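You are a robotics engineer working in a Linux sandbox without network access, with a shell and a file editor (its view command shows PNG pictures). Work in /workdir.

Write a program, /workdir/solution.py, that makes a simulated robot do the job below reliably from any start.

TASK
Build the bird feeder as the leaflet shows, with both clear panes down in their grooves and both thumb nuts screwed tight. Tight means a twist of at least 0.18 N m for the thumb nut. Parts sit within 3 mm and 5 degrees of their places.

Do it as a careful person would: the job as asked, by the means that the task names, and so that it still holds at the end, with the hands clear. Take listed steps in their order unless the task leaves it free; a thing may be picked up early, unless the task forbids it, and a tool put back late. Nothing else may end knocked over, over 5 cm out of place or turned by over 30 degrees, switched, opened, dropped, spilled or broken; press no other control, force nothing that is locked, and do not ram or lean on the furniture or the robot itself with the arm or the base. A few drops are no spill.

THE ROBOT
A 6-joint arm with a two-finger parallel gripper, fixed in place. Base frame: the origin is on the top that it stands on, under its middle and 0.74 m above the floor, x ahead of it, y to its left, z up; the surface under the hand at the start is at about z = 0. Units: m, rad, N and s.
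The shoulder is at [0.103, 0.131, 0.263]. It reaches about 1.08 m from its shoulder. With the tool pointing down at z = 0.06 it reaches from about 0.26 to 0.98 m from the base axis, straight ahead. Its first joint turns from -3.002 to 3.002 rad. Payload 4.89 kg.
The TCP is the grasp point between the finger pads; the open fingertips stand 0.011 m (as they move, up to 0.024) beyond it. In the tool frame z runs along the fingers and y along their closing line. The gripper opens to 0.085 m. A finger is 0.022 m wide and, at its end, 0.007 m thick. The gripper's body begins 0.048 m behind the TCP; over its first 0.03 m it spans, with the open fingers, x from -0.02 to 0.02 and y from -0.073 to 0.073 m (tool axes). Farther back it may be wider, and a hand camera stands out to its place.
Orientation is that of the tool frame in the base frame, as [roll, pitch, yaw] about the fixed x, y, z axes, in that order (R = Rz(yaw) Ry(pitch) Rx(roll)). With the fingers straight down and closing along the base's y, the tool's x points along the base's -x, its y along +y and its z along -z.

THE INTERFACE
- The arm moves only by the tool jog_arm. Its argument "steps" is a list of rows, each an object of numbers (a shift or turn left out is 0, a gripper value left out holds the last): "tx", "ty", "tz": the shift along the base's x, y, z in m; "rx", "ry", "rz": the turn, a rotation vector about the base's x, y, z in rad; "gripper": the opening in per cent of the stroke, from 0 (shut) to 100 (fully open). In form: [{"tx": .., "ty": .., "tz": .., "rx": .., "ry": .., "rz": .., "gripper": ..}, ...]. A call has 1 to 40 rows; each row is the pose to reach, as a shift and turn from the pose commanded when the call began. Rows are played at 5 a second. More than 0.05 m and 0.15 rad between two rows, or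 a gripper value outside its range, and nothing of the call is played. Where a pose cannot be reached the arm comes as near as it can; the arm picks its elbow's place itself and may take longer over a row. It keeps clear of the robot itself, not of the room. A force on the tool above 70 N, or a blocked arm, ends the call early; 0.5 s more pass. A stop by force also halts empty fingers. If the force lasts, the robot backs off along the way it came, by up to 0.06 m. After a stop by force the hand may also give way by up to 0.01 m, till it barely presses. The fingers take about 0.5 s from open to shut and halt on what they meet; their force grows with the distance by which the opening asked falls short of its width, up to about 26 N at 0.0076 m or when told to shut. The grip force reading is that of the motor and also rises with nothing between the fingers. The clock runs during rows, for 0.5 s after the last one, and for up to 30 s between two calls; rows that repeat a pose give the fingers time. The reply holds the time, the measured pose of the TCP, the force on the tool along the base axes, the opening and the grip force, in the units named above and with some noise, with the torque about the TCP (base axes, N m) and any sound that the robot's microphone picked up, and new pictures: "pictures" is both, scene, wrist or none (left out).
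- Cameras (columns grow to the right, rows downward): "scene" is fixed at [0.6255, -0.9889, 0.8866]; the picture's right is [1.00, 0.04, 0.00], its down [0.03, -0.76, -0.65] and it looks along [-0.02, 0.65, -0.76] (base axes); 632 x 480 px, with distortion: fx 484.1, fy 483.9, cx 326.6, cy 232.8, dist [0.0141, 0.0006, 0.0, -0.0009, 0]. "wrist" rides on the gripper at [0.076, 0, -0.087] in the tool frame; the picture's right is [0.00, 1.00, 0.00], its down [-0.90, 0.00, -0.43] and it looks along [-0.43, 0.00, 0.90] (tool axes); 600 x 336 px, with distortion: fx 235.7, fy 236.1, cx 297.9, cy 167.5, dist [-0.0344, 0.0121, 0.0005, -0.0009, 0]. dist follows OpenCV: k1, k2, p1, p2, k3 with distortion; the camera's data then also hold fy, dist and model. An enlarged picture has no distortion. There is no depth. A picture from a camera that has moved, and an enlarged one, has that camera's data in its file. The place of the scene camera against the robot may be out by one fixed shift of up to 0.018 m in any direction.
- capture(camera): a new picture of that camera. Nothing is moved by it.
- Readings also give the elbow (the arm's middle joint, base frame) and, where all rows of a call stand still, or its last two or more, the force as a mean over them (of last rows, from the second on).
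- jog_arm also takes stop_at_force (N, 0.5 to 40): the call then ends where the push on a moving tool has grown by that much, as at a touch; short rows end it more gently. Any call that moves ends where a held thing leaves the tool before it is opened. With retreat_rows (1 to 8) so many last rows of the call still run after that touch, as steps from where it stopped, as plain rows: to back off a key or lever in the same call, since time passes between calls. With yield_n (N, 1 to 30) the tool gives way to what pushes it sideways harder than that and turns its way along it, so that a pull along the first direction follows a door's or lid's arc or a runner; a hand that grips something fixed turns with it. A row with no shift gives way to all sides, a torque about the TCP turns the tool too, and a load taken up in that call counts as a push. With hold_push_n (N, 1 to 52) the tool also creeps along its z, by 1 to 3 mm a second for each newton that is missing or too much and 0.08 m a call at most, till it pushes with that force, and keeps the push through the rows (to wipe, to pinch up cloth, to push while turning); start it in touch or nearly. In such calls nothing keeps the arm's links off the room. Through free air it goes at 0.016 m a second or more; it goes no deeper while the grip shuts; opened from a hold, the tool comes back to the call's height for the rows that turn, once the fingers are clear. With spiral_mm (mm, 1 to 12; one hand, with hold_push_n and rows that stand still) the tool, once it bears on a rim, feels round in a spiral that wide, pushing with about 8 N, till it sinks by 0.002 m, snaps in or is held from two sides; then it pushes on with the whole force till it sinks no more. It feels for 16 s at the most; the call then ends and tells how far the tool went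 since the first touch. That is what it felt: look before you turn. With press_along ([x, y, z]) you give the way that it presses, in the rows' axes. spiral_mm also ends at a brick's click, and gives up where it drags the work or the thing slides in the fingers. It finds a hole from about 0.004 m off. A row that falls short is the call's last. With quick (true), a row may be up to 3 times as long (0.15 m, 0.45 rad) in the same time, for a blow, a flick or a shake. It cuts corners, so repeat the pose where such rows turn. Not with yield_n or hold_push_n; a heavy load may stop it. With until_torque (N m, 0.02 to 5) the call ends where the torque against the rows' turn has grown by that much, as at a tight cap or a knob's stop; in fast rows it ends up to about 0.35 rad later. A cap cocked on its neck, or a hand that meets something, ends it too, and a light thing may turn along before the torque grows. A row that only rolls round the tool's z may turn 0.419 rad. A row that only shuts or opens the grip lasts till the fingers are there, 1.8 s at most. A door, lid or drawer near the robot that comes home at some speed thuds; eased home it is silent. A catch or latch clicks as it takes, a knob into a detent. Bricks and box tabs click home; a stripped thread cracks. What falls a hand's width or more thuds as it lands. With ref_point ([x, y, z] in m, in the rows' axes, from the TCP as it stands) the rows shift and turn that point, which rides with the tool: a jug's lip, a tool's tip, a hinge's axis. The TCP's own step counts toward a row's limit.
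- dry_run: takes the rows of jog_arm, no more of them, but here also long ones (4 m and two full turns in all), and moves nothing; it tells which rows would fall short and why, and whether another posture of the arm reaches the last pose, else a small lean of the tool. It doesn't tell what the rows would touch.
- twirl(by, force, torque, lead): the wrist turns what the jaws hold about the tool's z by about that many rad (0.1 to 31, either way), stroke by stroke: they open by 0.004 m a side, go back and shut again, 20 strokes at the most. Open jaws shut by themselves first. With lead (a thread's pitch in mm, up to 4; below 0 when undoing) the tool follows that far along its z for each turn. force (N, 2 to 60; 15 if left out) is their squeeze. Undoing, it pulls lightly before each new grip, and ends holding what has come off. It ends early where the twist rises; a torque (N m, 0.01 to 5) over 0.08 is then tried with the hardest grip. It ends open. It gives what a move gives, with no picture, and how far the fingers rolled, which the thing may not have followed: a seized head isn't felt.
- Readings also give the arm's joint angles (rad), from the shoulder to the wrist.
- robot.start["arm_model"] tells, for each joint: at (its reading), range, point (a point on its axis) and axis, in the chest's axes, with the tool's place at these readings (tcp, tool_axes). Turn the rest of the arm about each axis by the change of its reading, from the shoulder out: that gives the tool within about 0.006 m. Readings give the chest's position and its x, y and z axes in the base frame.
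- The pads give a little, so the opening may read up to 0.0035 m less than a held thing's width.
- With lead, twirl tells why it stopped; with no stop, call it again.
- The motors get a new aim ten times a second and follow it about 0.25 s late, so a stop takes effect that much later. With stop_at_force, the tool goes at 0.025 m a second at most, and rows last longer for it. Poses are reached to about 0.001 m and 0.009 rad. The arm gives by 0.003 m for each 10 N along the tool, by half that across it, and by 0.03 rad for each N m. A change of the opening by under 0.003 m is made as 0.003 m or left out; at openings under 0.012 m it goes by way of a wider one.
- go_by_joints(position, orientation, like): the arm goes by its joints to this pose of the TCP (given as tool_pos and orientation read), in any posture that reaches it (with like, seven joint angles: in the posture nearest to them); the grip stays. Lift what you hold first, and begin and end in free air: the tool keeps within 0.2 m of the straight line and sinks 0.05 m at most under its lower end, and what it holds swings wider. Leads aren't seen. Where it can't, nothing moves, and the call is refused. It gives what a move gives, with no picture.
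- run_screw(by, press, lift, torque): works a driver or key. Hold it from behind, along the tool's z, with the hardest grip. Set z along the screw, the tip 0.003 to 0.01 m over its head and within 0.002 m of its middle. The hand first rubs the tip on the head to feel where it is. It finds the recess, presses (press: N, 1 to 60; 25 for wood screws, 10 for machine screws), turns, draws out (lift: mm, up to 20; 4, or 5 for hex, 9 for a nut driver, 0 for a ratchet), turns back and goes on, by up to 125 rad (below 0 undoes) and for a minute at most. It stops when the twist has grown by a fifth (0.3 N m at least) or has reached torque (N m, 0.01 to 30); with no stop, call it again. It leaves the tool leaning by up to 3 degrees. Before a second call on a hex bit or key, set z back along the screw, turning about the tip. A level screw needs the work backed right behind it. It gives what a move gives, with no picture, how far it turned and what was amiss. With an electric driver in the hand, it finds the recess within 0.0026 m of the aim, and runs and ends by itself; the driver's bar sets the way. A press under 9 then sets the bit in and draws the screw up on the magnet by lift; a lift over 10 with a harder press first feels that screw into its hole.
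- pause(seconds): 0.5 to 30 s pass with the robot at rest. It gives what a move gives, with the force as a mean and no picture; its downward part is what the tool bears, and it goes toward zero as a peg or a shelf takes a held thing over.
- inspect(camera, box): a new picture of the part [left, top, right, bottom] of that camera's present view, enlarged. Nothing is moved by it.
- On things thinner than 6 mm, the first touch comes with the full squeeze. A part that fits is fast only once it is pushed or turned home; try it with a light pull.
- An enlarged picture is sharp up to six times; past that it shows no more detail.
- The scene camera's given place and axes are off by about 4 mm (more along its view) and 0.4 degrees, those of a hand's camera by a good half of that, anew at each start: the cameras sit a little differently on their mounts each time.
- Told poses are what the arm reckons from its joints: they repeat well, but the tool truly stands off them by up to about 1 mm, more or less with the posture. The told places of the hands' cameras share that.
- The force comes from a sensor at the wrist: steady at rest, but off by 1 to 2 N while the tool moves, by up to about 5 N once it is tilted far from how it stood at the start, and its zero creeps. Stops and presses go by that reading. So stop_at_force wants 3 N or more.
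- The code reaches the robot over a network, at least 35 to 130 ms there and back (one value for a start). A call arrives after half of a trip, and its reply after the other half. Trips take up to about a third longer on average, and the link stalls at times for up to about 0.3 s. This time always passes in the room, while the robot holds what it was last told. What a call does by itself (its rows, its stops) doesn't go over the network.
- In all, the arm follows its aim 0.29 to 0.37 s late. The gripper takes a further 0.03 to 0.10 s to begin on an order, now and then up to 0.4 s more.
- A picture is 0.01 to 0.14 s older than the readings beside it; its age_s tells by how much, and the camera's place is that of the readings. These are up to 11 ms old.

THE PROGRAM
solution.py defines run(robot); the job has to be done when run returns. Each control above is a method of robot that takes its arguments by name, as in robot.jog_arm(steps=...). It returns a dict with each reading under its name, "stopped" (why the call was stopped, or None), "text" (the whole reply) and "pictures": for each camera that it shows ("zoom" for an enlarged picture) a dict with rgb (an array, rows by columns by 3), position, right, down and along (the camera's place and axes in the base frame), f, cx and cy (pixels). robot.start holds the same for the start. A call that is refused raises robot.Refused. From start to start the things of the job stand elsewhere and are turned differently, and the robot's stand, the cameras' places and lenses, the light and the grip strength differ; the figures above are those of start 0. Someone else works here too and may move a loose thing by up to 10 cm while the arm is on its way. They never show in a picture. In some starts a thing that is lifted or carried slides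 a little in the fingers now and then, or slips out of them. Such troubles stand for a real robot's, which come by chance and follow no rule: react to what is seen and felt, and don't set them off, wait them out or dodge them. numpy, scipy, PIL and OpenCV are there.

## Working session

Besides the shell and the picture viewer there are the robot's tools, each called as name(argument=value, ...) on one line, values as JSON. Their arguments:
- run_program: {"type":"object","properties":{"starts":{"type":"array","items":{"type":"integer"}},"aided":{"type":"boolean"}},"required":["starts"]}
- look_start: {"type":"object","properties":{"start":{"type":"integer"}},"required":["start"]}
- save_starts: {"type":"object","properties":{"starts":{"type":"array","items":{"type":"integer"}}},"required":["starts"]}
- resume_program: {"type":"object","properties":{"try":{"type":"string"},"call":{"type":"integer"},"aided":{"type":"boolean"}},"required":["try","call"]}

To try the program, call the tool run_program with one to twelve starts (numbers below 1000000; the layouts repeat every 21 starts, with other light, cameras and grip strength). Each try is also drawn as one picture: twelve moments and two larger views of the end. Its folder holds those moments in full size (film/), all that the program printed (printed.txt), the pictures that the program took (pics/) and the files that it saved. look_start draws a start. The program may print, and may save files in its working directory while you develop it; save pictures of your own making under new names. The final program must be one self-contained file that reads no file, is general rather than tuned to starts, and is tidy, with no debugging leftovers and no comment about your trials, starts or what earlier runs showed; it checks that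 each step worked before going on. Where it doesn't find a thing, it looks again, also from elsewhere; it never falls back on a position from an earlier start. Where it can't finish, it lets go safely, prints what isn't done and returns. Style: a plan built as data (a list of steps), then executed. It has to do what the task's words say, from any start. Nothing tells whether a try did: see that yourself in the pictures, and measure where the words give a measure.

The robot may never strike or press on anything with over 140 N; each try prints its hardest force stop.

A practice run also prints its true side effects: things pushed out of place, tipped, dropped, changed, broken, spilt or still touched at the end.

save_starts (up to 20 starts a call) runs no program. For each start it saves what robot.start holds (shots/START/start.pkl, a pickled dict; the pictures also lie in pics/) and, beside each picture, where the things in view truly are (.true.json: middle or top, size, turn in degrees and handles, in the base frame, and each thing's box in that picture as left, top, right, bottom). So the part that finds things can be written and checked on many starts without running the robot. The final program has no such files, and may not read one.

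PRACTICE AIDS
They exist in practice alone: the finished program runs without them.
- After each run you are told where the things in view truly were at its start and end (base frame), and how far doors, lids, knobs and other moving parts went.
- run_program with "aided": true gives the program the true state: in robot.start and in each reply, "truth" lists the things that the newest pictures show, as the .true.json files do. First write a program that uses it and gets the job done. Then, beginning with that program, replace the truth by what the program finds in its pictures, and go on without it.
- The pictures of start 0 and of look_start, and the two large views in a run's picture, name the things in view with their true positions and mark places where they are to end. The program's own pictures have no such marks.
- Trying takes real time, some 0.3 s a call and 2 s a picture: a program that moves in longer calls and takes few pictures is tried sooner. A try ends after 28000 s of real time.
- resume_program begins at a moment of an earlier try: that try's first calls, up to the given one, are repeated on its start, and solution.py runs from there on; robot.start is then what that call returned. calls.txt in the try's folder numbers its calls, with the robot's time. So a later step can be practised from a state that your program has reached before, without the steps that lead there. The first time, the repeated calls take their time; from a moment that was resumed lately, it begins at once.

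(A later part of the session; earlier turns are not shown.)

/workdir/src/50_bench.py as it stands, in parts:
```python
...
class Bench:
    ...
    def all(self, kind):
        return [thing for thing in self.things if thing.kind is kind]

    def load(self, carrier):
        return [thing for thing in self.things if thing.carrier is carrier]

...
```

run_program(starts=[3,12], aided=true)

```text
start 3: the program ran to its end; ended at 1004 s after 495 calls; force stops 0; side effects: none; picture: runs/018_start3/film.png
truly, at the start (base frame, m): feeder floor middle [0.565, -0.273, 0.085], turned -40.0 degrees; gable middle [0.385, -0.077, 0.061], turned -143.0 degrees; hopper pane middle [0.314, -0.13, 0.044], turned -53.0 degrees; perch middle [0.405, -0.459, 0.02], turned -37.0 degrees; suet peg middle [0.482, -0.547, 0.045], turned -48.0 degrees; suet roll middle [0.848, -0.667, 0.023], turned 37.0 degrees; water dish middle [0.269, -0.199, 0.017], turned -16.0 degrees; sealing washer middle [0.772, -0.595, 0.005], turned 8.0 degrees; gable middle [0.431, -0.043, 0.061], turned -143.0 degrees; hopper pane middle [0.346, -0.106, 0.044], turned -53.0 degrees; perch middle [0.431, -0.423, 0.02], turned -37.0 degrees; suet peg middle [0.518, -0.515, 0.045], turned -48.0 degrees; suet roll middle [0.72, -0.704, 0.023], turned 177.0 degrees; water dish middle [0.294, 0.005, 0.017], turned -50.0 degrees; sealing washer middle [0.593, -0.535, 0.005], turned 120.0 degrees; seed wedge middle [0.328, -0.278, 0.013], turned -34.0 degrees
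truly, at the end (base frame, m): feeder floor middle [0.564, -0.272, 0.085], turned -40.0 degrees; gable middle [0.619, -0.317, 0.073], turned 140.0 degrees; perch middle [0.511, -0.338, 0.036], turned -40.0 degrees; suet peg middle [0.437, -0.225, 0.046], turned -42.0 degrees; suet roll middle [0.437, -0.225, 0.041], turned 100.0 degrees; water dish middle [0.635, -0.389, 0.023], turned 25.0 degrees; sealing washer middle [0.51, -0.227, 0.152], turned 153.0 degrees; gable middle [0.511, -0.228, 0.073], turned -40.0 degrees; perch middle [0.62, -0.208, 0.036], turned -40.0 degrees; suet peg middle [0.692, -0.319, 0.046], turned -27.0 degrees; suet roll middle [0.692, -0.32, 0.041], turned 179.0 degrees; water dish middle [0.495, -0.156, 0.023], turned -91.0 degrees; sealing washer middle [0.619, -0.317, 0.152], turned 129.0 degrees; feeder roof middle [0.565, -0.272, 0.119], turned -40.0 degrees; thumb nut middle [0.511, -0.227, 0.165], turned 35.0 degrees; thumb nut middle [0.618, -0.317, 0.165], turned 132.0 degrees
left [] t=1004

start 12: the program ran to its end; ended at 1069 s after 572 calls; force stops 0; side effects: none; picture: runs/018_start12/film.png
truly, at the start (base frame, m): feeder floor middle [0.62, 0.001, 0.085], turned -12.0 degrees; gable middle [0.364, 0.022, 0.061], turned -103.0 degrees; hopper pane middle [0.343, -0.065, 0.044], turned -13.0 degrees; perch middle [0.617, -0.213, 0.02], turned 6.0 degrees; suet peg middle [0.749, -0.218, 0.045], turned -7.0 degrees; suet roll middle [1.072, -0.193, 0.023], turned -119.0 degrees; water dish middle [0.452, -0.255, 0.017], turned -168.0 degrees; sealing washer middle [0.629, -0.271, 0.005], turned -110.0 degrees; gable middle [0.377, 0.077, 0.061], turned -103.0 degrees; hopper pane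 middle [0.352, -0.026, 0.044], turned -13.0 degrees; perch middle [0.613, -0.169, 0.02], turned 6.0 degrees; suet peg middle [0.754, -0.17, 0.045], turned -7.0 degrees; suet roll middle [0.823, -0.241, 0.023], turned -116.0 degrees; water dish middle [0.17, -0.072, 0.017], turned 37.0 degrees; sealing washer middle [0.873, -0.144, 0.005], turned 166.0 degrees; seed wedge middle [0.454, -0.172, 0.013], turned 7.0 degrees
truly, at the end (base frame, m): feeder floor middle [0.617, 0.0, 0.085], turned -12.0 degrees; gable middle [0.549, 0.015, 0.073], turned -12.0 degrees; hopper pane middle [0.61, -0.035, 0.068], turned -12.0 degrees; perch middle [0.601, -0.083, 0.036], turned -12.0 degrees; suet peg middle [0.483, -0.018, 0.046], turned -12.0 degrees; suet roll middle [0.484, -0.018, 0.041], turned -24.0 degrees; water dish middle [0.733, -0.07, 0.023], turned -137.0 degrees; sealing washer middle [0.687, -0.013, 0.152], turned -89.0 degrees; gable middle [0.686, -0.014, 0.073], turned 168.0 degrees; perch middle [0.636, 0.083, 0.036], turned -12.0 degrees; suet peg middle [0.752, 0.019, 0.046], turned 5.0 degrees; suet roll middle [0.752, 0.018, 0.041], turned -98.0 degrees; water dish middle [0.501, 0.07, 0.023], turned 86.0 degrees; sealing washer middle [0.549, 0.014, 0.152], turned 174.0 degrees; seed wedge middle [0.618, 0.001, 0.031], turned -12.0 degrees; feeder roof middle [0.618, 0.0, 0.119], turned -12.0 degrees
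Trouble with the pane: the pane left the fingers
left [] t=1069
```

```bash
cd /workdir; cat > dev/sum.py <<'EOF'
"""sum.py RUN... one line per odd step"""
import sys,re
ALL='-a' in sys.argv
for run in [a for a in sys.argv[1:] if a!='-a']:
    text=open(f'/workdir/runs/{run}/trace.txt').read(); print('==',run,'cpu',re.findall(r'\(cpu (\d+)',text)); steps=text.split('STEP ')[1:]
    for s in steps:
        head=s.split('\n')[0]
        fits=re.findall(r'fit\[(\w+)\] (.*?) m=(\S+) n=(\d+)',s)
        inh=[max(float(m) for m in re.findall(r'fit\[measure\] .*? m=(\S+)',x) or [0]) for x in s.split('> measure')[1:]]
        fl=[float(m) for w,k,m,n in fits if w=='refit']; ov=[float(m) for w,k,m,n in fits if w=='overlook']; ck=[float(m) for w,k,m,n in fits if w=='check']; si=[float(m) for w,k,m,n in fits if w=='sight']
        chk=re.findall(r'< check (.*)',s); feels=s.count('hold_p='); tr=re.findall(r' ! (.{0,70})',s); ch=re.findall(r'< choose cost (\S+)',s)
        off=max([abs(float(x)) for c in chk for x in re.findall(r'\[(.*?)\]',c)[0].split()] or [9])
        odd=tr or feels or len(inh)!=1 or inh[0]<.7 or min(fl or [0])<.7 or max(ck or [0])<.7 or off>1.5 or 'gone' in s or min(si or [0])<.6
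        if odd or ALL: print(' ',head,'|c',*ch,'|si',*si,'|hand',*inh,'|fl %.2f ov %.2f'%(min(fl or [0]),min(ov or [0])),'|feel',feels,'|ck %.2f off %.1f'%(max(ck or [0]),off),*re.findall(r'sight gone .*',s),*tr)
EOF
python3 dev/sum.py -a 018_start3 018_start12; sed -n '1,/^STEP 0/p' runs/018_start3/trace.txt | cut -c1-200 | grep -v ' pic '
```

```text
== 018_start3 cpu ['29']
  0 seed wedge call 28 t=29 |c 1.3 |si 1.0 |hand 0.99 |fl 0.89 ov 0.85 |feel 0 |ck 0.99 off 0.4
  1 perch call 50 t=91 |c 0.1 |si 0.91 |hand 0.89 0.82 |fl 0.87 ov 0.85 |feel 1 |ck 0.97 off 1.3
  2 perch call 76 t=123 |c 0.1 |si 0.92 |hand 0.89 0.85 |fl 0.87 ov 0.87 |feel 1 |ck 0.94 off 1.2
  3 water dish call 102 t=152 |c 0.8 |si 0.94 |hand 0.85 |fl 0.95 ov 0.90 |feel 0 |ck 0.96 off 0.8
  4 water dish call 124 t=182 |c 4.4 |si 0.84 |hand 0.82 |fl 0.89 ov 0.89 |feel 0 |ck 0.85 off 0.3
  5 suet peg call 145 t=214 |c 0.0 |si 0.97 |hand 0.99 |fl 0.89 ov 0.79 |feel 0 |ck 0.97 off 1.4
  6 suet peg call 166 t=240 |c 0.0 |si 0.97 |hand 0.93 |fl 0.86 ov 0.86 |feel 0 |ck 0.93 off 1.0
  7 suet roll call 188 t=269 |c 1.9 |si 0.97 |hand 0.9 |fl 0.91 ov 0.79 |feel 0 |ck 0.96 off 0.4
  8 suet roll call 209 t=301 |c 4.5 |si 0.89 |hand 0.9 |fl 0.83 ov 0.87 |feel 0 |ck 0.92 off 0.3
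  9 gable call 231 t=337 |c 0.4 |si 0.98 |hand 0.96 |fl 0.87 ov 0.85 |feel 0 |ck 0.98 off 0.4
  10 gable call 254 t=375 |c 0.1 0.4 |si 0.97 0.99 |hand 0.99 0.98 |fl 0.86 ov 0.86 |feel 0 |ck 0.96 off 0.5
  11 pane call 321 t=446 |c 0.7 |si 0.99 |hand 0.97 |fl 0.89 ov 0.84 |feel 0 |ck 1.00 off 0.4
  12 pane call 342 t=478 |c 0.8 |si 0.84 |hand 0.83 |fl 0.88 ov 0.89 |feel 0 |ck 1.00 off 1.5
  13 roof call 364 t=511 |c 0.9 |si 0.98 |hand 0.98 |fl 0.94 ov 0.84 |feel 0 |ck 0.97 off 0.6
  14 washer call 385 t=540 |c 0.0 |si 0.98 |hand 0.7 |fl 0.91 ov 0.90 |feel 0 |ck 0.98 off 0.5
  15 washer call 406 t=566 |c 2.8 |si 0.98 |hand 0.62 |fl 0.89 ov 0.94 |feel 0 |ck 0.96 off 0.5
  16 thumb nut call 428 t=599 |c 0.0 |si 0.88 |hand 0.92 0.92 |fl 0.79 ov 0.89 |feel 1 |ck 0.90 off 0.3
  17 thumb nut call 456 t=798 |c 0.0 |si 0.89 |hand 0.91 |fl 0.80 ov 0.93 |feel 0 |ck 0.89 off 0.3
== 018_start12 cpu ['30']
  0 seed wedge call 28 t=31 |c 1.4 |si 1.0 |hand 0.99 |fl 0.88 ov 0.84 |feel 0 |ck 0.99 off 0.7
  1 perch call 50 t=95 |c 0.1 |si 1.0 |hand 0.91 0.87 |fl 0.86 ov 0.75 |feel 1 |ck 0.90 off 0.6
  2 perch call 75 t=125 |c 0.2 |si 0.98 |hand 0.92 0.85 |fl 0.88 ov 0.81 |feel 1 |ck 0.90 off 1.1
  3 water dish call 100 t=152 |c 0.0 |si 0.89 |hand 0.83 |fl 0.91 ov 0.76 |feel 0 |ck 0.94 off 0.6
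  4 water dish call 121 t=180 |c 6.8 |si 0.97 |hand 0.88 0.83 |fl 0.95 ov 0.79 |feel 1 |ck 0.89 off 0.3
  5 suet peg call 149 t=221 |c 0.0 |si 0.96 |hand 0.98 0.99 |fl 0.94 ov 0.77 |feel 1 |ck 0.97 off 1.4
  6 suet peg call 174 t=265 |c 0.0 |si 0.96 |hand 0.99 |fl 0.86 ov 0.83 |feel 0 |ck 0.99 off 0.4
  7 suet roll call 196 t=294 |c 0.0 |si 0.98 |hand 0.95 |fl 0.93 ov 0.79 |feel 0 |ck 0.96 off 0.3
  8 suet roll call 217 t=325 |c 4.9 |si 0.91 |hand 0.89 |fl 0.92 ov 0.91 |feel 0 |ck 0.94 off 0.4
  9 gable call 239 t=362 |c 0.0 0.4 |si 0.98 0.99 |hand 0.97 0.97 |fl 0.90 ov 0.77 |feel 0 |ck 0.97 off 0.3
  10 gable call 290 t=423 |c 0.4 |si 0.96 |hand 0.98 |fl 0.85 ov 0.76 |feel 0 |ck 0.98 off 0.6
  11 pane call 312 t=456 |c 0.8 |si 0.61 |hand 0.83 |fl 0.90 ov 0.88 |feel 0 |ck 1.00 off 0.9
  12 pane call 334 t=489 |c 0.9 0.8 |si 0.58 0.81 |hand 0.85 |fl 0.87 ov 0.82 |feel 0 |ck 1.00 off 0.1 advance: the pane left the fingers
  13 roof call 434 t=569 |c 7.4 |si 1.0 |hand 0.98 |fl 0.00 ov 0.87 |feel 0 |ck 0.95 off 0.5
  14 washer call 456 t=600 |c 0.0 |si 1.0 |hand 0.71 0.87 |fl 0.70 ov 0.91 |feel 1 |ck 0.98 off 0.5
  15 washer call 481 t=629 |c 0.0 |si 0.99 |hand 0.88 |fl 0.83 ov 0.89 |feel 0 |ck 0.95 off 0.8
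  16 thumb nut call 503 t=658 |c 0.1 |si 0.95 |hand 0.96 |fl 0.78 ov 0.84 |feel 0 |ck 0.89 off 0.4
  17 thumb nut call 527 t=846 |c 2.0 |si 0.84 |hand 0.91 0.88 |fl 0.83 ov 0.91 |feel 1 |ck 0.89 off 7.9
 > survey  
   #1 jog_arm n=2  d=[0. 0. 0.] t=1 at [ 570.4 -274.8  332.7] F=[0.  0.  0.2] tq=[0.01, -0.01, 0.01] gap=85.1 g=0 
 > look_round  
   #4 jog_arm n=11  d=[-55.9 -72.6 -32.6] t=6 at [ 514.6 -347.7  300.1] F=[ 0.2 -0.4  0.7] tq=[0.05, 0.05, -0.01] gap=85.1 g=0 
   #8 jog_arm n=11  d=[-231.1   48.5   -0. ] t=10 at [ 283.1 -298.7  299.8] F=[-0.2 -0.9  0. ] tq=[0.12, -0.04, -0.01] gap=85.1 g=0 
   #11 jog_arm n=16  d=[ 323.3 -268.3    0.1] t=14 at [ 606.5 -566.8  300.2] F=[-1.2 -1.1  0.9] tq=[0.13, -0.18, 0.0] gap=85.1 g=0 
   #14 jog_arm n=17  d=[-95.4 339.   -0. ] t=19 at [ 511.4 -227.6  300.5] F=[-0.2 -1.3  0.5] tq=[0.19, -0.01, -0.03] gap=85.1 g=0 
   #18 jog_arm n=17  d=[ 226.9 -149.4   -0.1] t=23 at [ 738.4 -377.2  299.5] F=[-0.5 -0.9  0.9] tq=[0.12, -0.08, -0.01] gap=85.1 g=0 
   #21 jog_arm n=9  d=[-134.8  150.7    0.1] t=26 at [ 602.9 -226.9  300. ] F=[-0.4 -0.1  0.4] tq=[0.03, -0.08, -0.01] gap=85.1 g=0 
   #25 jog_arm n=11  d=[-223.   107.1    0. ] t=29 at [ 380.5 -120.3  299.5] F=[-0.3 -0.5  0.4] tq=[0.08, -0.05, -0.02] gap=85.1 g=0 
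   fit[look_round] feeder floor m=0.90 n=10924 moved [ 0.4 -0.4  0. ] [-0.01, 0.0, 0.14]
   fit[look_round] feeder floor m=0.90 n=10925 moved [-0. -0.  0.] [-0.01, 0.0, 0.0]
   fit[look_round] feeder floor m=0.92 n=1140 moved [ 0.1 -0.2 -0. ] [-0.0, 0.0, 0.02]
   fit[look_round] feeder floor m=0.91 n=1134 moved [0.1 0.3 0. ] [-0.0, -0.0, -0.07]
   fit[look_round] feeder floor m=0.91 n=1164 moved [-0.1 -0.1  0. ] [-0.0, 0.0, 0.02]
 > take_stock  
   (cpu 29 s)
 > settle_scene_camera  
   fit[settle_scene_camera] group m=0.81 n=15514 moved [-0.  0. -0.] [0.0, -0.0, -0.0]
   fit[settle_scene_camera] group m=0.81 n=15517 moved [-0. -0. -0.] [0.0, 0.0, 0.0]
STEP 0 seed wedge call 28 t=29
```

View /workdir/runs/018_start12/film.png

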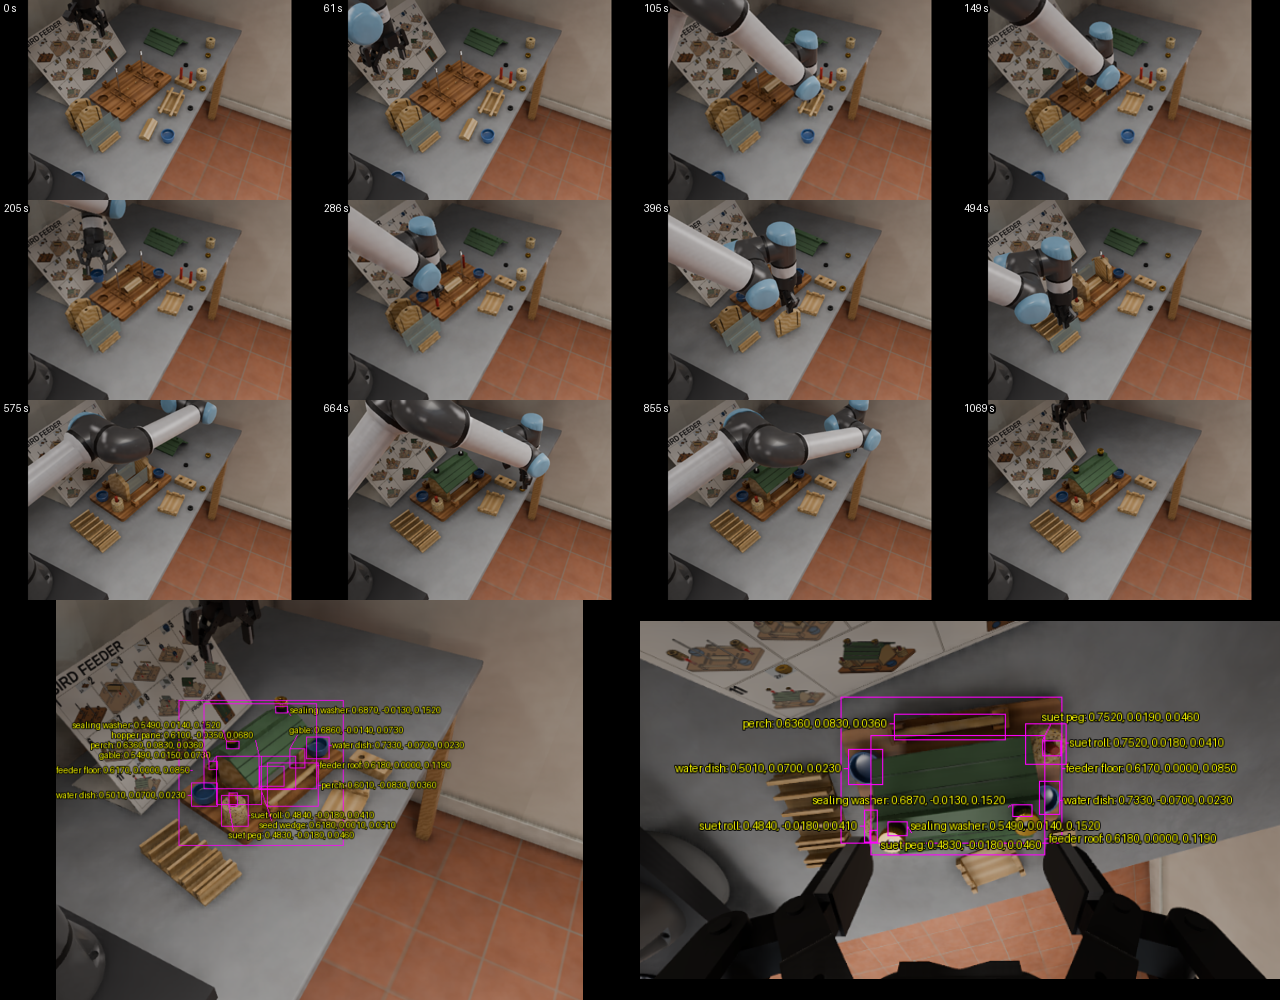

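```bash
cd /workdir; cat > dev/st.sh <<'EOF'
#!/bin/bash
# st.sh run step [width]: one step's compact trace
awk -v s="$2" '/^STEP/{p=($2==s)} p' runs/$1/trace.txt | grep -v ' pic ' | grep -vE '^ > (do|measure|insert|let_go|check|sight|choose|pick)' | sed -E 's/ +/ /g; s/\[ /[/g; s/jog_arm //; s/ F=\[[^]]*\] tq=\[[^]]*\]( gap=[0-9.]+ g=0 )/\1/; s/ t=[0-9]+//; s/ tq=\[[^]]*\]//; s/stopped in row/row/; s/; the commanded pose is now the measured one//' | awk '/fit\[(measure|check)\]/{n++; if(n>1)next} !/fit\[(measure|check)\]/{n=0} 1' | grep -v 'fit\[overlook' | cut -c1-${3:-220}
EOF
dev/st.sh 018_start3 1; dev/st.sh 018_start12 9 | head -8;  dev/st.sh 018_start12 17 300; dev/st.sh 018_start12 12 200 | head -40
```

```text
STEP 1 perch call 50
 > advance perch perch c50
 < choose cost 0.1 pinch (0, 0, 75) lean 0 open 28 berth feeder floor
 #53 n=14 d=[-119.4 -167.5 -27.2] at [430.6 -424. 65.9] gap=28.4 g=0 
 sure? 0.90+0.97 at [417.5 -441.5 0. ]
 fit[sight] perch m=0.91 n=248 moved [-1.5 -0. 0.8] [-0.01, 0.98, 0.0]
 #57 n=2 d=[-1. 0.9 1.5] at [429.1 -423. 67. ] gap=28.4 g=0 
 #58 n=9 stop_a=6 d=[0. 0. -30.5] at [429.3 -423.1 37.1] gap=28.4 g=0 
 #59 n=2 d=[0. 0. 0.] at [429.3 -423.1 37.2] F=[-0.7 -0.1 1.1] gap=12.1 g=31 
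 #61 n=38 d=[189.9 215.4 41.8] at [619.3 -207.7 78.2] F=[0.1 0.6 0.7] gap=12.1 g=31 
 #62 n=1 d=[0. -0. 0.1] at [619.4 -207.8 78.4] F=[0.1 0.4 0.7] gap=12.1 g=31 
 fit[refit] feeder floor m=0.87 n=803 moved [-0.2 0. 0.5] [0.01, -0.06, 0.01]
 fit[measure] perch m=0.89 n=200 moved [-1.4 -0.3 0.4] [0.01, 1.46, -0.0]
 #66 n=2 stop_a=8 d=[-0.4 0.6 -3.6] at [618.9 -207. 75.3] F=[-0.6 -0.5 0.3] gap=12.1 g=31 
 #67 n=14 stop_a=6 d=[0. -0. -23.5] at [618.8 -207. 57.7] F=[-0.6 -0.5 1.3] gap=12.1 g=31 STOP row 12 (touch)
 fit[refit] feeder floor m=0.89 n=732 moved [-0. -0.3 0.4] [-0.0, -0.02, 0.02]
 fit[measure] perch m=0.82 n=194 moved [3.8 0.6 0.2] [0.25, -1.23, 0.0]
 #71 n=14 hold_p=10 d=[0. 0. 0.] at [619.1 -207.2 52.1] F=[-5.4 2.6 11.4] gap=12.1 g=31 
 #72 n=2 d=[0. 0. 0.] at [619.1 -207.2 52.1] gap=27.5 g=0 
 #73 n=5 d=[0. 0. 37.8] at [619.3 -207.5 86.3] gap=27.5 g=0 
 fit[refit] feeder floor m=0.87 n=1049 moved [-0. 0.2 0.4] [0.01, -0.0, -0.12]
 fit[check] perch m=0.97 n=312 moved [1.3 -0.5 0.2] [-0.38, -0.9, -0.0]
 < check [1.3 -0.5 0.2] [-0.38, -0.9, -0.0]
STEP 9 gable call 239
 > advance gable gable c239
 #241 dry would fall short: row 34, 35, 36, 37, 38, 39 (row 34: joint 6 at its end (1 is at the shoulder); short by 0.01 m and 2.094 rad; another posture of the arm reaches the last pose)
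 #243 dry would fall short: row 34, 35, 36, 37, 38, 39 (row 34: joint 6 at its end (1 is at the shoulder); short by 0.009 m and 2.059 rad; another posture of the arm reaches the last pose)
 #245 dry would fall short: row 34, 35, 36, 37, 38, 39 (row 34: joint 6 at its end (1 is at the shoulder); short by 0.009 m and 2.112 rad; another posture of the arm reaches the last pose)
 #247 dry would fall short: row 34, 35, 36, 37, 38, 39 (row 34: joint 6 at its end (1 is at the shoulder); short by 0.01 m and 2.094 rad; another posture of the arm reaches the last pose)
 #249 dry would fall short: row 35, 36, 37, 38, 39 (row 35: joint 6 at its end (1 is at the shoulder); short by 0.018 m and 1.937 rad; another posture of the arm reaches the last pose)
 #251 dry would fall short: row 34, 35, 36, 37, 38, 39 (row 34: joint 6 at its end (1 is at the shoulder); short by 0.009 m and 2.059 rad; another posture of the arm reaches the last pose)
STEP 17 thumb nut call 527
 > advance thumb nut thumb nut c527
 < choose cost 2.0 pinch (0, 0, 11) lean 15 open 43 berth feeder floor
 #530 n=31 d=[291.9 -204.6 -168. ] at [981.4 -217.9 56.2] gap=42.8 g=0 
 fit[sight] thumb nut m=0.84 n=224 moved [-0.1 -0.7 -0.1] [-0.0, -0.0, 0.0]
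 sure? 0.84+0.74 at [984. -214.7 -0.1]
 #534 n=2 d=[-2. 1.3 -0.1] at [979.6 -216.5 56.6] gap=42.8 g=0 
 #535 n=8 stop_a=6 d=[0. 0. -26.9] at [979.5 -216.5 29.3] gap=42.8 g=0 
 #536 n=2 d=[0. 0. 0.] at [979.4 -216.5 29.3] F=[1. -1.3 1. ] gap=26.4 g=28 
 #538 n=38 d=[-349.5 116.9 122.5] at [629.9 -99.9 152.3] F=[0.2 1.3 0. ] gap=26.4 g=28 
 #539 n=14 d=[-72.8 113.2 60.5] at [557.3 13.1 212.7] F=[-0.1 1.8 0.2] gap=26.4 g=28 
 fit[refit] feeder floor m=0.91 n=212 moved [0.1 -0. 0.2] [-0.0, 0.01, 0.04]
 fit[measure] thumb nut m=0.90 n=207 moved [-0.1 -0.1 -3.2] [0.02, -0.58, 0.0]
 #543 n=2 stop_a=8 d=[0.4 -0. -0.8] at [557.3 13.2 211.2] F=[-0.6 1.8 0.4] gap=26.4 g=28 
 #544 n=11 stop_a=6 d=[0. 0. -16.2] at [557.8 13.1 200. ] F=[-0.5 1.6 0. ] gap=26.4 g=28 STOP row 10 (touch)
 fit[refit] feeder floor m=0.94 n=204 moved [0.1 -0.4 0. ] [-0.0, -0.0, 0.0]
 fit[measure] thumb nut m=0.88 n=210 moved [-0.8 -0.1 0.4] [-0.02, 3.44, -0.0]
 #548 n=2 hold_p=12,spiral=3 d=[0. 0. 0.] at [555.7 12.3 196.6] F=[0.9 1.8 1. ] gap=26.4 g=28 STOP the tool went since the first touch: [-0.0018, -0.0012, -0.0004] | row 2: it sank and bears again, or is held from two sides
 #549 n=2 d=[0. 0. 0.] at [555.7 12.3 196.6] gap=42.8 g=0 
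 #550 n=4 d=[0. 0. 30.] at [555.8 12.2 226.7] gap=42.8 g=0 
 fit[refit] feeder floor m=0.95 n=219 moved [-1. -1.1 0.1] [-0.0, 0.0, 0.26]
 fit[check] thumb nut m=0.69 n=348 moved [0.8 0.5 0.9] [1.25, -0.0, -0.0]
 < check [-0.7 -0. 7.9] [-1.3, 0.77, 0.01]
 > advance thumb nut thumb nut c553
 > tighten thumb nut 
 #555 n=6 d=[-5.3 0.8 -1.8] at [550.7 12.9 224.9] gap=42.8 g=0 
 #556 n=9 stop_a=6 d=[-0.1 0.1 -30. ] at [550.4 13.9 194.6] gap=42.8 g=0 
 > twirl thumb nut 
 #557 twirl n=0 by=25.0,force=30,torque=0.25,lead=1.25 d=[0 0 0] at [550. 13.9 190.4] gap=40.8 g=0 fingers rolled: 18.326 | strokes: 7
 #558 twirl n=0 by=25.0,force=30,torque=0.25,lead=1.25 d=[0 0 0] at [549.4 13.8 186.7] gap=40.8 g=0 fingers rolled: 15.708 | strokes: 6
 #559 twirl n=0 by=25.0,force=30,torque=0.25,lead=1.25 d=[0 0 0] at [549.4 13.9 185.5] gap=40.8 g=0 STOP fingers rolled: 3.526 | strokes: 4 | stopped: the twist at the wrist rose to the torque asked for
 #560 n=4 d=[0. 0. 35.] at [549.4 13.9 220.7] gap=40.8 g=0 
 fit[refit] feeder floor m=0.87 n=311 moved [-1.9 -0.3 0. ] [-0.0, -0.0, -0.21]
 fit[check] thumb nut m=0.88 n=329 moved [0.2 0.5 0.1] [0.03, 0.12, -0.0]
 < check [0.2 0.5 0.1] [0.03, 0.12, -0.0]
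 > audit 
 #565 n=17 d=[45.6 -78.4 74. ] at [595. -64. 295.2] gap=84.8 g=0 
 #569 n=30 d=[45.3 126.6 -0.2] at [640.1 62. 294.6] gap=84.8 g=0 
 fit[refit] feeder floor m=0.83 n=1190 moved [0. -0. -0.2] [0.01, 0.01, 0.22]
 fit[audit] seed wedge m=0.00 n=0 moved [0. 0. 0.] [0.0, 0.0, 0.0]
 fit[audit] perch m=0.99 n=220 moved [0.3 -0.3 -0.5] [-0.31, -0.08, 0.0]
 fit[audit] perch m=0.99 n=222 moved [0.4 0.9 -0.4] [-0.33, -0.02, -0.0]
 fit[audit] water dish m=0.87 n=306 moved [-0.6 0.5 0.6] [0.1, -0.12, -0.0]
 fit[audit] water dish m=0.85 n=306 moved [0.6 0.1 0.7] [-0.14, -0.06, 0.0]
 fit[audit] suet peg m=0.80 n=138 moved [-0. 0.1 0.4] [-0.09, 0.02, -0.0]
 fit[audit] suet peg m=0.85 n=132 moved [-0.2 0.6 0.4] [-0.71, -0.35, 0.0]
 fit[audit] suet roll m=0.91 n=438 moved [-0.3 -0.3 0.5] [-0.38, -0.04, -0.0]
 fit[audit] suet roll m=0.94 n=430 moved [1.2 -1.3 0.2] [-0.5, -0.18, 0.0]
 fit[audit] gable m=0.00 n=0 moved [0. 0. 0.] [0.0, 0.0, 0.0]
 fit[audit] gable m=0.00 n=0 moved [0. 0. 0.] [0.0, 0.0, 0.0]
 fit[audit] pane m=0.00 n=0 moved [0. 0. 0.] [0.0, 0.0, 0.0]
 fit[audit] pane m=0.00 n=0 moved [0. 0. 0.] [0.0, 0.0, 0.0]
 fit[audit] roof m=0.94 n=1492 moved [-0.2 -0.5 0.7] [-0.0, 0.08, 0.1]
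 fit[audit] washer m=0.99 n=150 moved [0.4 1.1 1.7] [0.15, 0.09, -0.0]
 fit[audit] washer m=0.98 n=164 moved [0.2 0.6 1.5] [0.05, -0.33, 0.0]
 fit[audit] thumb nut m=0.97 n=460 moved [-0.5 0.7 1.1] [-0.96, 0.24, -0.0]
 fit[audit] thumb nut m=0.92 n=458 moved [-0.1 1. 0.9] [-0.06, 0.27, -0.0]
 #572 n=2 d=[0. 0. 5.4] at [639.9 62.1 299.8] gap=84.8 g=0 
END
STEP 12 pane call 334
 > advance pane pane c334
 < choose cost 0.9 pinch (0, 0, 66) lean 8 open 19 berth feeder floor
 #337 n=15 d=[-285.1 -102.4 -28.8] at [344.8 -66.2 122.9] gap=18.8 g=0 
 sure? 0.92+0.87 at [360.2 6.5 0. ]
 fit[sight] pane m=0.58 n=390 moved [-0.6 1. -0. ] [0.65, 0.01, -0.08]
 #341 n=2 d=[0.6 -0.1 0.1] at [345.5 -67.1 123.2] gap=18.8 g=0 
 #342 n=11 stop_a=6 d=[0. 0. -36.5] at [346. -67.3 86.3] gap=18.8 g=0 
 #343 n=2 d=[0. 0. 0.] at [346.1 -67.2 86.3] F=[-1. 1.7 2.7] gap=2.8 g=23 
 #345 n=37 d=[269.4 31.8 123. ] at [363.6 -79.4 126.2] F=[-0.9 0.9 -0.1] gap=0.0 g=23 STOP row 5: the held thing left the tool
 #346 n=2 d=[0. 0. 0.] at [363.7 -79.4 126.1] gap=12.0 g=0 
 ! advance: the pane left the fingers
 > advance pane pane c346
 > find_part pane 
 #348 n=6 d=[-67.6 16.6 104.4] at [295.8 -62.2 230.3] gap=84.8 g=0 
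 #352 n=21 d=[83.5 -81.7 0.1] at [379.4 -144.1 230.4] gap=84.8 g=0 
 #355 dry would fall short: row 29, 30, 31, 32, 33, 34, 35, 36, 37, 38 (row 29: joint 6 at its end (1 is at the shoulder); short by 0.001 m and 2.374 rad; another posture of the arm reaches the last p
 #356 dry would fall short: row 29, 30, 31, 32, 33, 34, 35, 36, 37, 38 (row 29: joint 6 at its end (1 is at the shoulder); short by 0.001 m and 2.461 rad; another posture of the arm reaches the last p
 #357 dry would fall short: row 29, 30, 31, 32, 33, 34, 35, 36, 37, 38 (row 29: joint 6 at its end (1 is at the shoulder); short by 0.002 m and 2.339 rad; another posture of the arm reaches the last p
 #358 dry would fall short: row 29, 30, 31, 32, 33, 34, 35, 36, 37, 38 (row 29: joint 6 at its end (1 is at the shoulder); short by 0.001 m and 2.374 rad; another posture of the arm reaches the last p
 #359 dry would fall short: row 29, 30, 31, 32, 33, 34, 35, 36, 37, 38 (row 29: joint 6 at its end (1 is at the shoulder); short by 0.001 m and 2.374 rad; another posture of the arm reaches the last p
 #360 dry would fall short: row 29, 30, 31, 32, 33, 34, 35 (row 29: joint 6 at its end (1 is at the shoulder); short by 0.001 m and 2.426 rad; another posture of the arm reaches the last pose)
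 #361 dry would fall short: row 29, 30, 31, 32, 33, 34, 35 (row 29: joint 6 at its end (1 is at the shoulder); short by 0.002 m and 2.496 rad; another posture of the arm reaches the last pose)
 #362 dry would fall short: row 29, 30, 31, 32, 33, 34, 35 (row 29: joint 6 at its end (1 is at the shoulder); short by 0.004 m and 2.356 rad; another posture of the arm reaches the last pose)
 #363 dry would fall short: row 29, 30, 31, 32, 33, 34, 35 (row 29: joint 6 at its end (1 is at the shoulder); short by 0.001 m and 2.426 rad; another posture of the arm reaches the last pose)
 #364 dry would fall short: row 29, 30, 31, 32, 33, 34, 35 (row 29: joint 6 at its end (1 is at the shoulder); short by 0.001 m and 2.426 rad; another posture of the arm reaches the last pose)
 #365 dry would fall short: row 28, 29, 30, 31, 32, 33, 34, 35, 36, 37, 38, 39, 40 (row 28: joint 6 at its end (1 is at the shoulder); short by 0.0 m and 2.478 rad; another posture of the arm reaches 
 #366 dry would fall short: row 28, 29, 30, 31, 32, 33, 34, 35, 36, 37, 38, 39, 40 (row 28: joint 6 at its end (1 is at the shoulder); short by 0.001 m and 2.513 rad; another posture of the arm reache
 #367 dry would fall short: row 28, 29, 30, 31, 32, 33, 34, 35, 36, 37, 38, 39, 40 (row 28: joint 6 at its end (1 is at the shoulder); short by 0.002 m and 2.461 rad; another posture of the arm reache
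 #368 dry would fall short: row 28, 29, 30, 31, 32, 33, 34, 35, 36, 37, 38, 39, 40 (row 28: joint 6 at its end (1 is at the shoulder); short by 0.0 m and 2.478 rad; another posture of the arm reaches 
 #369 dry would fall short: row 28, 29, 30, 31, 32, 33, 34, 35, 36, 37, 38, 39, 40 (row 28: joint 6 at its end (1 is at the shoulder); short by 0.0 m and 2.478 rad; another posture of the arm reaches 
 #370 dry would fall short: row 29, 30, 31, 32 (row 29: joint 6 at its end (1 is at the shoulder); short by 0.003 m and 2.409 rad; another posture of the arm reaches the last pose)
 #371 dry would fall short: row 29, 30, 31, 32 (row 29: joint 6 at its end (1 is at the shoulder); short by 0.002 m and 2.461 rad; another posture of the arm reaches the last pose)
 #372 dry would fall short: row 29, 30, 31, 32 (row 29: joint 6 at its end (1 is at the shoulder); short by 0.005 m and 2.356 rad; another posture of the arm reaches the last pose)
 #373 dry would fall short: row 29, 30, 31, 32 (row 29: joint 6 at its end (1 is at the shoulder); short by 0.002 m and 2.409 rad; another posture of the arm reaches the last pose)
 #374 dry would fall short: row 29, 30, 31, 32 (row 29: joint 6 at its end (1 is at the shoulder); short by 0.002 m and 2.409 rad; another posture of the arm reaches the last pose)
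 #375 dry would fall short: row 26, 27, 28, 29, 30, 31, 32, 33, 34, 35, 36, 37, 38, 39, 40 (row 26: joint 6 at its end (1 is at the shoulder); short by 0.001 m and 2.513 rad; another posture of the ar
 #376 dry would fall short: row 26, 27, 28, 29, 30, 31, 32, 33, 34, 35, 36, 37, 38, 39, 40 (row 26: joint 6 at its end (1 is at the shoulder); short by 0.001 m and 2.531 rad; another posture of the ar
 #377 dry would fall short: row 26, 27, 28, 29, 30, 31, 32, 33, 34, 35, 36, 37, 38, 39, 40 (row 26: joint 6 at its end (1 is at the shoulder); short by 0.002 m and 2.513 rad; another posture of the ar
 #378 dry would fall short: row 26, 27, 28, 29, 30, 31, 32, 33, 34, 35, 36, 37, 38, 39, 40 (row 26: joint 6 at its end (1 is at the shoulder); short by 0.001 m and 2.513 rad; another posture of the ar
```

```bash
cd /workdir; for r in 018_start3 018_start12; do grep -E '^STEP|stop_a=(8|6|10|14)|hold_p' runs/$r/trace.txt | grep -A3 -E 'stop_a=8' | grep -vE '^--|^STEP' | sed -E 's/ +/ /g; s/\[ /[/g; s/jog_arm //; s/ t=[0-9]+//; s/ tq=\[[^]]*\]//; s/ gap=[0-9.]+ g=[0-9]+//; s/stopped in row/row/' | cut -c1-170 | awk '/stop_a=8/{printf "\n z0=%s ", $0; next} {printf "\n    %s", $0}' | sed -E 's/z0= #([0-9]+) .* at \[[^ ]+ [^ ]+ ([0-9.]+) ?\].*/#\1 from \2/' | paste -sd' ' | sed -E 's/ +#([0-9]+) from/\n#\1 from/g; s/ +/ /g'; done; grep -n 'rotvec\|def move' -A1 src_v1/*arm* | head -40
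```

```text
#44 from 62.9 #45 n=12 stop_a=6 d=[0. -0. -17.5] at [550.2 -256.6 47.4] F=[0.1 -0.4 2.2] STOP row 12 (touch) #58 n=9 stop_a=6 d=[0. 0. -30.5] at [429.3 -423.1 37.1] F=[-0.7 0. 0.7]
#66 from 75.3 #67 n=14 stop_a=6 d=[0. -0. -23.5] at [618.8 -207. 57.7] F=[-0.6 -0.5 1.3] STOP row 12 (touch) #71 n=14 hold_p=10 d=[0. 0. 0.] at [619.1 -207.2 52.1] F=[-5.4 2.6 11.4]
#91 from 72. #92 n=14 stop_a=6 d=[-0. 0.1 -23.4] at [511.1 -338. 56.1] F=[-0.1 0. 1.3] STOP row 12 (touch) #96 n=14 hold_p=10 d=[0. 0. 0.] at [511.5 -338.4 52.7] F=[-1. 1. 6.6] #97 n=5 stop_a=10 d=[0. 0. -5.1] at [511.6 -338.3 50.1] F=[-0.4 -0.7 2.2] STOP row 5 (touch)
#118 from 66.7 #119 n=14 stop_a=6 d=[0. 0.1 -23.3] at [637.7 -391.4 45.2] F=[-1.9 0.6 5.3] #132 n=10 stop_a=6 d=[0. 0. -35.1] at [297.8 11. 37.8] F=[-1. -0.6 2.1]
#139 from 65.5 #140 n=14 stop_a=6 d=[0. 0. -23.3] at [502.3 -154.4 43.9] F=[-0.4 -0.9 2.7] STOP row 14 (touch) #153 n=11 stop_a=6 d=[0. 0. -37.1] at [517.9 -515.3 87.5] F=[-0.6 -0.3 1.4]
#160 from 110. #161 n=14 stop_a=6 d=[-0. -0. -24.4] at [693.3 -320.2 88.5] F=[-2. 0.7 5.4] #174 n=11 stop_a=6 d=[0. 0. -37.] at [481.8 -547.8 87.6] F=[-1. -0.4 1.5]
#182 from 110.3 #183 n=14 stop_a=6 d=[0. 0. -24.5] at [438.1 -227.2 88.6] F=[-0.7 -0.3 1.9] STOP row 14 (touch) #196 n=12 stop_a=6 d=[0. 0. -43.5] at [717.8 -702.3 40.5] F=[-1.6 -0.3 1.1]
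#203 from 135.7 #204 n=25 stop_a=6 d=[-0.1 -0. -78.5] at [690.7 -318.3 58.9] F=[-1.3 -0.2 4.1] #217 n=13 stop_a=6 d=[0. 0. -45.4] at [843. -662.4 39.2] F=[-0.9 -0.3 1. ]
#225 from 133.7 #226 n=25 stop_a=6 d=[-0.1 0. -78.5] at [431.3 -229.2 57.1] F=[-1.2 -1.1 0. ] STOP row 25 (touch) #239 n=11 stop_a=6 d=[0. 0. -37.1] at [385.1 -77.8 118.8] F=[-0.9 -0.5 1.8]
#247 from 290.8 #248 n=38 stop_a=6 d=[0. -0. -156.9] at [619.2 -318.2 135.2] F=[-1. -0.9 1.6] #249 n=4 stop_a=6 d=[-0. 0. -5.6] at [619.4 -318.2 130.8] F=[-0.2 0.1 2. ] STOP row 4 (touch)
#295 from 122.1 #296 n=10 stop_a=6 d=[0.1 -0. -15. ] at [688.6 -512.4 112.8] F=[-1.4 -0.9 1.4] STOP row 9 (touch) #306 n=11 stop_a=6 d=[0. 0. -37.1] at [687.7 -511.9 113.1] F=[-0.6 -0.8 1.1]
#314 from 291.3 #315 n=38 stop_a=6 d=[0. 0. -157.] at [511.6 -229. 134.3] F=[-0.2 -0.7 -0.2] #316 n=4 stop_a=6 d=[-0. 0. -5.5] at [511.4 -229.2 131.1] F=[-0.3 0. 1. ] STOP row 4 (touch)
#336 from 205.3 #337 n=29 stop_a=6 d=[0.1 -0. -96.5] at [588.4 -245.5 110.3] F=[0.3 -0.8 2. ] STOP row 29 (touch) #350 n=11 stop_a=6 d=[0. 0. -36.6] at [314.2 -133.1 86.5] F=[-0.2 0.1 0.9]
#358 from 204.5 #359 n=29 stop_a=6 d=[-0. 0. -96.4] at [544.5 -302.7 110.6] F=[0. -0.6 2.1] STOP row 29 (touch) #372 n=8 stop_a=6 d=[0. 0. -26.1] at [838.5 -463.2 70.7] F=[-0.7 -0.1 1.3]
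#379 from 212. #380 n=20 stop_a=6 d=[-0. 0. -52.8] at [566. -273. 161.] F=[-1. -1.1 4.2] #393 n=7 stop_a=6 d=[0. 0. -22.5] at [593.3 -535.6 25.8] F=[-0.5 -0.6 0.7]
#400 from 203.8 #401 n=16 stop_a=6 d=[-0. -0. -32.5] at [619.3 -317.8 174.1] F=[-0.8 -0.2 5.8] #414 n=7 stop_a=6 d=[0. 0. -22.7] at [763.1 -594.8 27.2] F=[-0.3 -0.5 0.9]
#422 from 207. #423 n=16 stop_a=6 d=[0. 0. -32.5] at [517.7 -233.8 175.5] F=[-0.4 -0.4 2.7] #436 n=8 stop_a=6 d=[0. 0. -24.2] at [621. -585.5 29.8] F=[-0.2 0.5 1.5]
#443 from 208.5 #444 n=11 stop_a=6 d=[0.1 -0.1 -16.2] at [620.2 -318.5 197.4] F=[-0.4 0.4 1.8] STOP row 10 (touch) #448 n=2 hold_p=12,spiral=3 d=[0. 0. 0.] at [619.1 -318.8 193.7] F=[0.1 0.3 1.7] STOP the tool went since the first touch: [-0.0009, -0.0006, -0.0003] | row 2: it sank a
#472 from 208.5 #473 n=11 stop_a=6 d=[-0. -0.1 -16.2] at [511. -228.6 194.2] F=[0.3 0.7 1.5] STOP row 11 (touch)

#44 from 63.1 #45 n=12 stop_a=6 d=[0. 0. -17.5] at [600. 8.4 47.4] F=[-1.4 0.4 6.1] #58 n=9 stop_a=6 d=[0. 0. -29.8] at [612.1 -170.4 36.6] F=[-0.2 -0.2 0. ]
#65 from 77.4 #66 n=14 stop_a=6 d=[0. 0. -23.5] at [637.7 84.5 59.7] F=[-0.3 -0.2 0.7] STOP row 13 (touch) #70 n=14 hold_p=10 d=[0. 0. 0.] at [637.9 84.3 53.8] F=[-3.8 -0.7 10.8]
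#90 from 74.4 #91 n=14 stop_a=6 d=[0. 0. -23.3] at [603.6 -82.5 56.6] F=[0.4 -0.2 0.5] STOP row 13 (touch) #95 n=14 hold_p=10 d=[0. 0. 0.] at [603.9 -82.3 50.9] F=[-2.3 0.7 7.4]
#115 from 66.6 #116 n=14 stop_a=6 d=[0. -0. -23.2] at [735.8 -69.2 44.9] F=[-0.7 0.4 4.5] #129 n=14 stop_a=6 d=[-33.4 8. -34.4] at [180.7 -74.9 37. ] F=[-2.5 4.7 0.2]
#138 from 66.5 #139 n=14 stop_a=6 d=[0. 0. -23.3] at [513.5 76.9 47.1] F=[-2.6 3.3 1.2] STOP row 13 (touch) #143 n=14 hold_p=10 d=[0. 0. 0.] at [513.8 77. 46.7] F=[-4.1 2. 12.5] #144 n=4 stop_a=10 d=[0. 0. -3.5] at [513.4 76.9 45.7] F=[-2.5 3.4 1.6] STOP row 4 (touch)
#164 from 110.4 #165 n=14 stop_a=6 d=[0.1 -0. -24.5] at [754.8 18.6 98.2] F=[0. 0.5 0.5] STOP row 10 (touch) #169 n=2 hold_p=12,spiral=3 d=[0. 0. 0.] at [758.2 19. 86.7] F=[-3.7 -1.4 7.6] the tool went since the first touch: [0.0029, 0.0005, -0.002]
#190 from 108.9 #191 n=14 stop_a=6 d=[0. -0. -24.4] at [485.8 -17.1 86.8] F=[0.1 -0.2 1.4] STOP row 14 (touch) #204 n=12 stop_a=6 d=[0. 0. -41.] at [824. -242. 40.4] F=[0.1 0.3 0.7]
#211 from 135.9 #212 n=25 stop_a=6 d=[0. 0.1 -78.5] at [755.3 18.6 58.7] F=[-0.8 -0.3 3.7] #225 n=13 stop_a=6 d=[0. 0. -45.4] at [1065.5 -192.8 39.3] F=[2.3 -3.7 1.1]
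#233 from 133.6 #234 n=25 stop_a=6 d=[0. 0.1 -78.5] at [486.6 -23.9 56.8] F=[-0.3 1. 1.4] STOP row 25 (touch) #259 n=11 stop_a=6 d=[0. 0. -37.2] at [377.5 76.5 118.4] F=[0.4 0.2 0.2]
#265 from 122.2 #266 n=10 stop_a=6 d=[0.1 -0.1 -15. ] at [456.2 -171.9 112.6] F=[0. 0.1 0.4] STOP row 7 (touch) #276 n=11 stop_a=6 d=[0. 0. -37.1] at [456.2 -172. 113. ] F=[0.3 0.2 0.1]
#283 from 292.4 #284 n=38 stop_a=6 d=[0. 0. -157.] at [689. -14.2 135.1] F=[0. 0.2 0. ] #285 n=4 stop_a=6 d=[-0. 0. -5.5] at [689.1 -13.9 131.2] F=[-0.3 0.9 2.9]
#305 from 290.8 #306 n=38 stop_a=6 d=[0. -0. -156.9] at [552.4 15.7 134. ] F=[0.3 0.6 0. ] #307 n=4 stop_a=6 d=[-0. -0. -5.5] at [552.6 15.3 130.9] F=[-0.1 0.4 0.9] STOP row 4 (touch)
#328 from 211.7 #329 n=29 stop_a=6 d=[-0.1 0. -96.4] at [630.8 35.1 116.9] F=[-1. 1.3 2.9] #342 n=11 stop_a=6 d=[0. 0. -36.5] at [346. -67.3 86.3] F=[-0.5 0.7 0.5]
#428 from 207.5 #429 n=29 stop_a=6 d=[0. 0. -96.5] at [614.8 -35. 111.9] F=[0.4 0.7 1.6] #442 n=8 stop_a=6 d=[0. 0. -26.1] at [992.3 18.3 73.2] F=[-0.3 0.1 0.5]
#450 from 214.9 #451 n=20 stop_a=6 d=[0. 0. -52.8] at [626.2 -0.6 163.3] F=[-3.4 3.4 3.1] #464 n=7 stop_a=6 d=[0. 0. -22.5] at [629.2 -271.8 25.9] F=[0.4 -0.1 0.7]
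#471 from 206.2 #472 n=16 stop_a=6 d=[0.1 0. -32.6] at [690.1 -13.6 193.5] F=[-0.3 0.3 1.5] STOP row 11 (touch) #476 n=2 hold_p=12,spiral=3 d=[0. 0. 0.] at [689.9 -13.2 174.1] F=[-0.2 -0.3 2. ] STOP the tool went since the first touch: [-0.0002, 0.0005, -0.0194] | row 2: it sank a
#497 from 205.8 #498 n=16 stop_a=6 d=[0. 0. -32.5] at [552.2 14.9 174. ] F=[0.1 0.2 3.3] #511 n=8 stop_a=6 d=[0. 0. -24.2] at [752.5 -276.4 29.7] F=[-0.1 0.1 1. ]
#518 from 208.5 #519 n=11 stop_a=6 d=[-0. 0. -16.2] at [689. -13.7 194.3] F=[0.2 0.4 1.1] STOP row 11 (touch) #535 n=8 stop_a=6 d=[0. 0. -26.9] at [979.5 -216.5 29.3] F=[1.7 -1.2 1.1]
#543 from 211.2 #544 n=11 stop_a=6 d=[0. 0. -16.2] at [557.8 13.1 200. ] F=[-0.5 1.6 0. ] STOP row 10 (touch) #548 n=2 hold_p=12,spiral=3 d=[0. 0. 0.] at [555.7 12.3 196.6] F=[0.9 1.8 1. ] STOP the tool went since the first touch: [-0.0018, -0.0012, -0.0004] | row 2: it sank and #556 n=9 stop_a=6 d=[-0.1 0.1 -30. ] at [550.4 13.9 194.6] F=[0.3 -0.2 0.9] 
31:        moves = ([*T[:3, 3] - self.aim[:3, 3], *rotvec(T[:3, :3] @ self.aim[:3, :3].T)] for T in poses)
32-        return [{**dict(zip(names, map(float, move))), **grip} for move in moves]
--
34:    def move(self, *poses, opening=None, step=0.045, **options):
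35-        """Goes through the poses in straight pieces. Returns whether it got there unstopped."""
```

```bash
cd /workdir; cat > dev/moved.py <<'EOF'
"""moved.py RUN..: things whose true place changed between two pictures while not being the part at work"""
import sys,pickle,math,re
for run in sys.argv[1:]:
    D=pickle.load(open(f'/workdir/runs/{run}/log.pkl','rb')); first={}; out=[]; said=set()
    steps=[(int(c),int(s),n) for s,n,c in re.findall(r'STEP (\d+) (.*?) call (\d+)',open(f'/workdir/runs/{run}/trace.txt').read())]
    for l in D['log']:
        for t in l['truth'] or []:
            c=t['centre']
            if l['call']<steps[0][0]: first.setdefault(t['name'],[]).append(c); continue
            st=[s for s in steps if s[0]<=l['call']][-1]
            if t['name'] in first and t['foot_top_z'][0]<0.016 and all(math.dist(c,p)>0.012 for p in first[t['name']]) and math.dist(c[:2],first['feeder floor'][0][:2])>(0.15 if t['name']!='feeder floor' else 0):
                near=min(first[t['name']],key=lambda p:math.dist(c,p)); first[t['name']].append(c)
                out.append('%s by %.0f to %s tilt %s (step %d %s, %s #%d)'%(t['name'],math.dist(c,near)*1000,c[:2],t['tilt'],st[1],st[2],l['tag'],l['call']))
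    print(run,*out,sep='\n   ')
EOF
python3 dev/moved.py $(ls runs | grep -E '^(014|018)')
```

```text
014_start1
   feeder floor by 16 to [0.565, -0.251] tilt 0 (step 10 gable, trouble #247)
   feeder floor by 14 to [0.57, -0.265] tilt 0 (step 13 roof, measure #346)
   suet peg by 234 to [0.702, -0.299] tilt 0 (step 13 roof, measure #358)
   feeder floor by 12 to [0.573, -0.277] tilt 0 (step 15 washer, check #426)
   water dish by 469 to [0.66, -0.381] tilt 0 (step 15 washer, check #426)
014_start10
   water dish by 53 to [0.133, -0.2] tilt 0 (step 3 water dish, sight #77)
014_start11
014_start12
   water dish by 53 to [0.505, -0.26] tilt 0 (step 3 water dish, sight #75)
   feeder floor by 13 to [0.611, 0.01] tilt 0 (step 9 gable, measure #211)
   water dish by 339 to [0.493, 0.081] tilt 0 (step 12 pane, check #342)
014_start2
014_start3
014_start4
   seed wedge by 17 to [0.317, -0.286] tilt 0 (step 0 seed wedge, trouble #28)
   sealing washer by 3161 to [-2.412, -0.927] tilt 0 (step 16 thumb nut, check #326)
014_start5
   seed wedge by 53 to [0.35, 0.346] tilt 0 (step 0 seed wedge, sight #21)
   feeder floor by 26 to [0.285, 0.553] tilt 0 (step 9 gable, measure #209)
   suet peg by 266 to [0.322, 0.683] tilt 0 (step 9 gable, measure #209)
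   water dish by 393 to [0.395, 0.631] tilt 0 (step 9 gable, measure #209)
014_start6
   water dish by 74 to [0.194, -0.122] tilt 0 (step 3 water dish, sight #77)
014_start7
   feeder floor by 16 to [0.509, -0.315] tilt 0 (step 12 pane, measure #260)
   suet peg by 316 to [0.386, -0.257] tilt 0 (step 12 pane, measure #260)
   water dish by 196 to [0.449, -0.192] tilt 0 (step 12 pane, measure #260)
   sealing washer by 60 to [0.607, -0.714] tilt 0 (step 15 washer, trouble #379)
   feeder floor by 29 to [0.539, -0.307] tilt 0 (step 16 thumb nut, check #402)
   suet peg by 276 to [0.668, -0.349] tilt 0 (step 16 thumb nut, check #402)
   feeder floor by 13 to [0.536, -0.32] tilt 0 (step 17 thumb nut, check #421)
014_start8
014_start9
   suet roll by 62 to [0.756, -0.816] tilt 0 (step 8 suet roll, sight #169)
   suet roll by 28 to [0.775, -0.836] tilt 0 (step 8 suet roll, sight #170)
018_start12
   gable by 214 to [0.455, -0.171] tilt 0 (step 9 gable, measure #263)
   gable by 14 to [0.456, -0.171] tilt 0 (step 9 gable, sight #272)
018_start3
   gable by 529 to [0.688, -0.511] tilt 0 (step 10 gable, measure #293)
   gable by 13 to [0.688, -0.512] tilt 0 (step 10 gable, sight #302)
```

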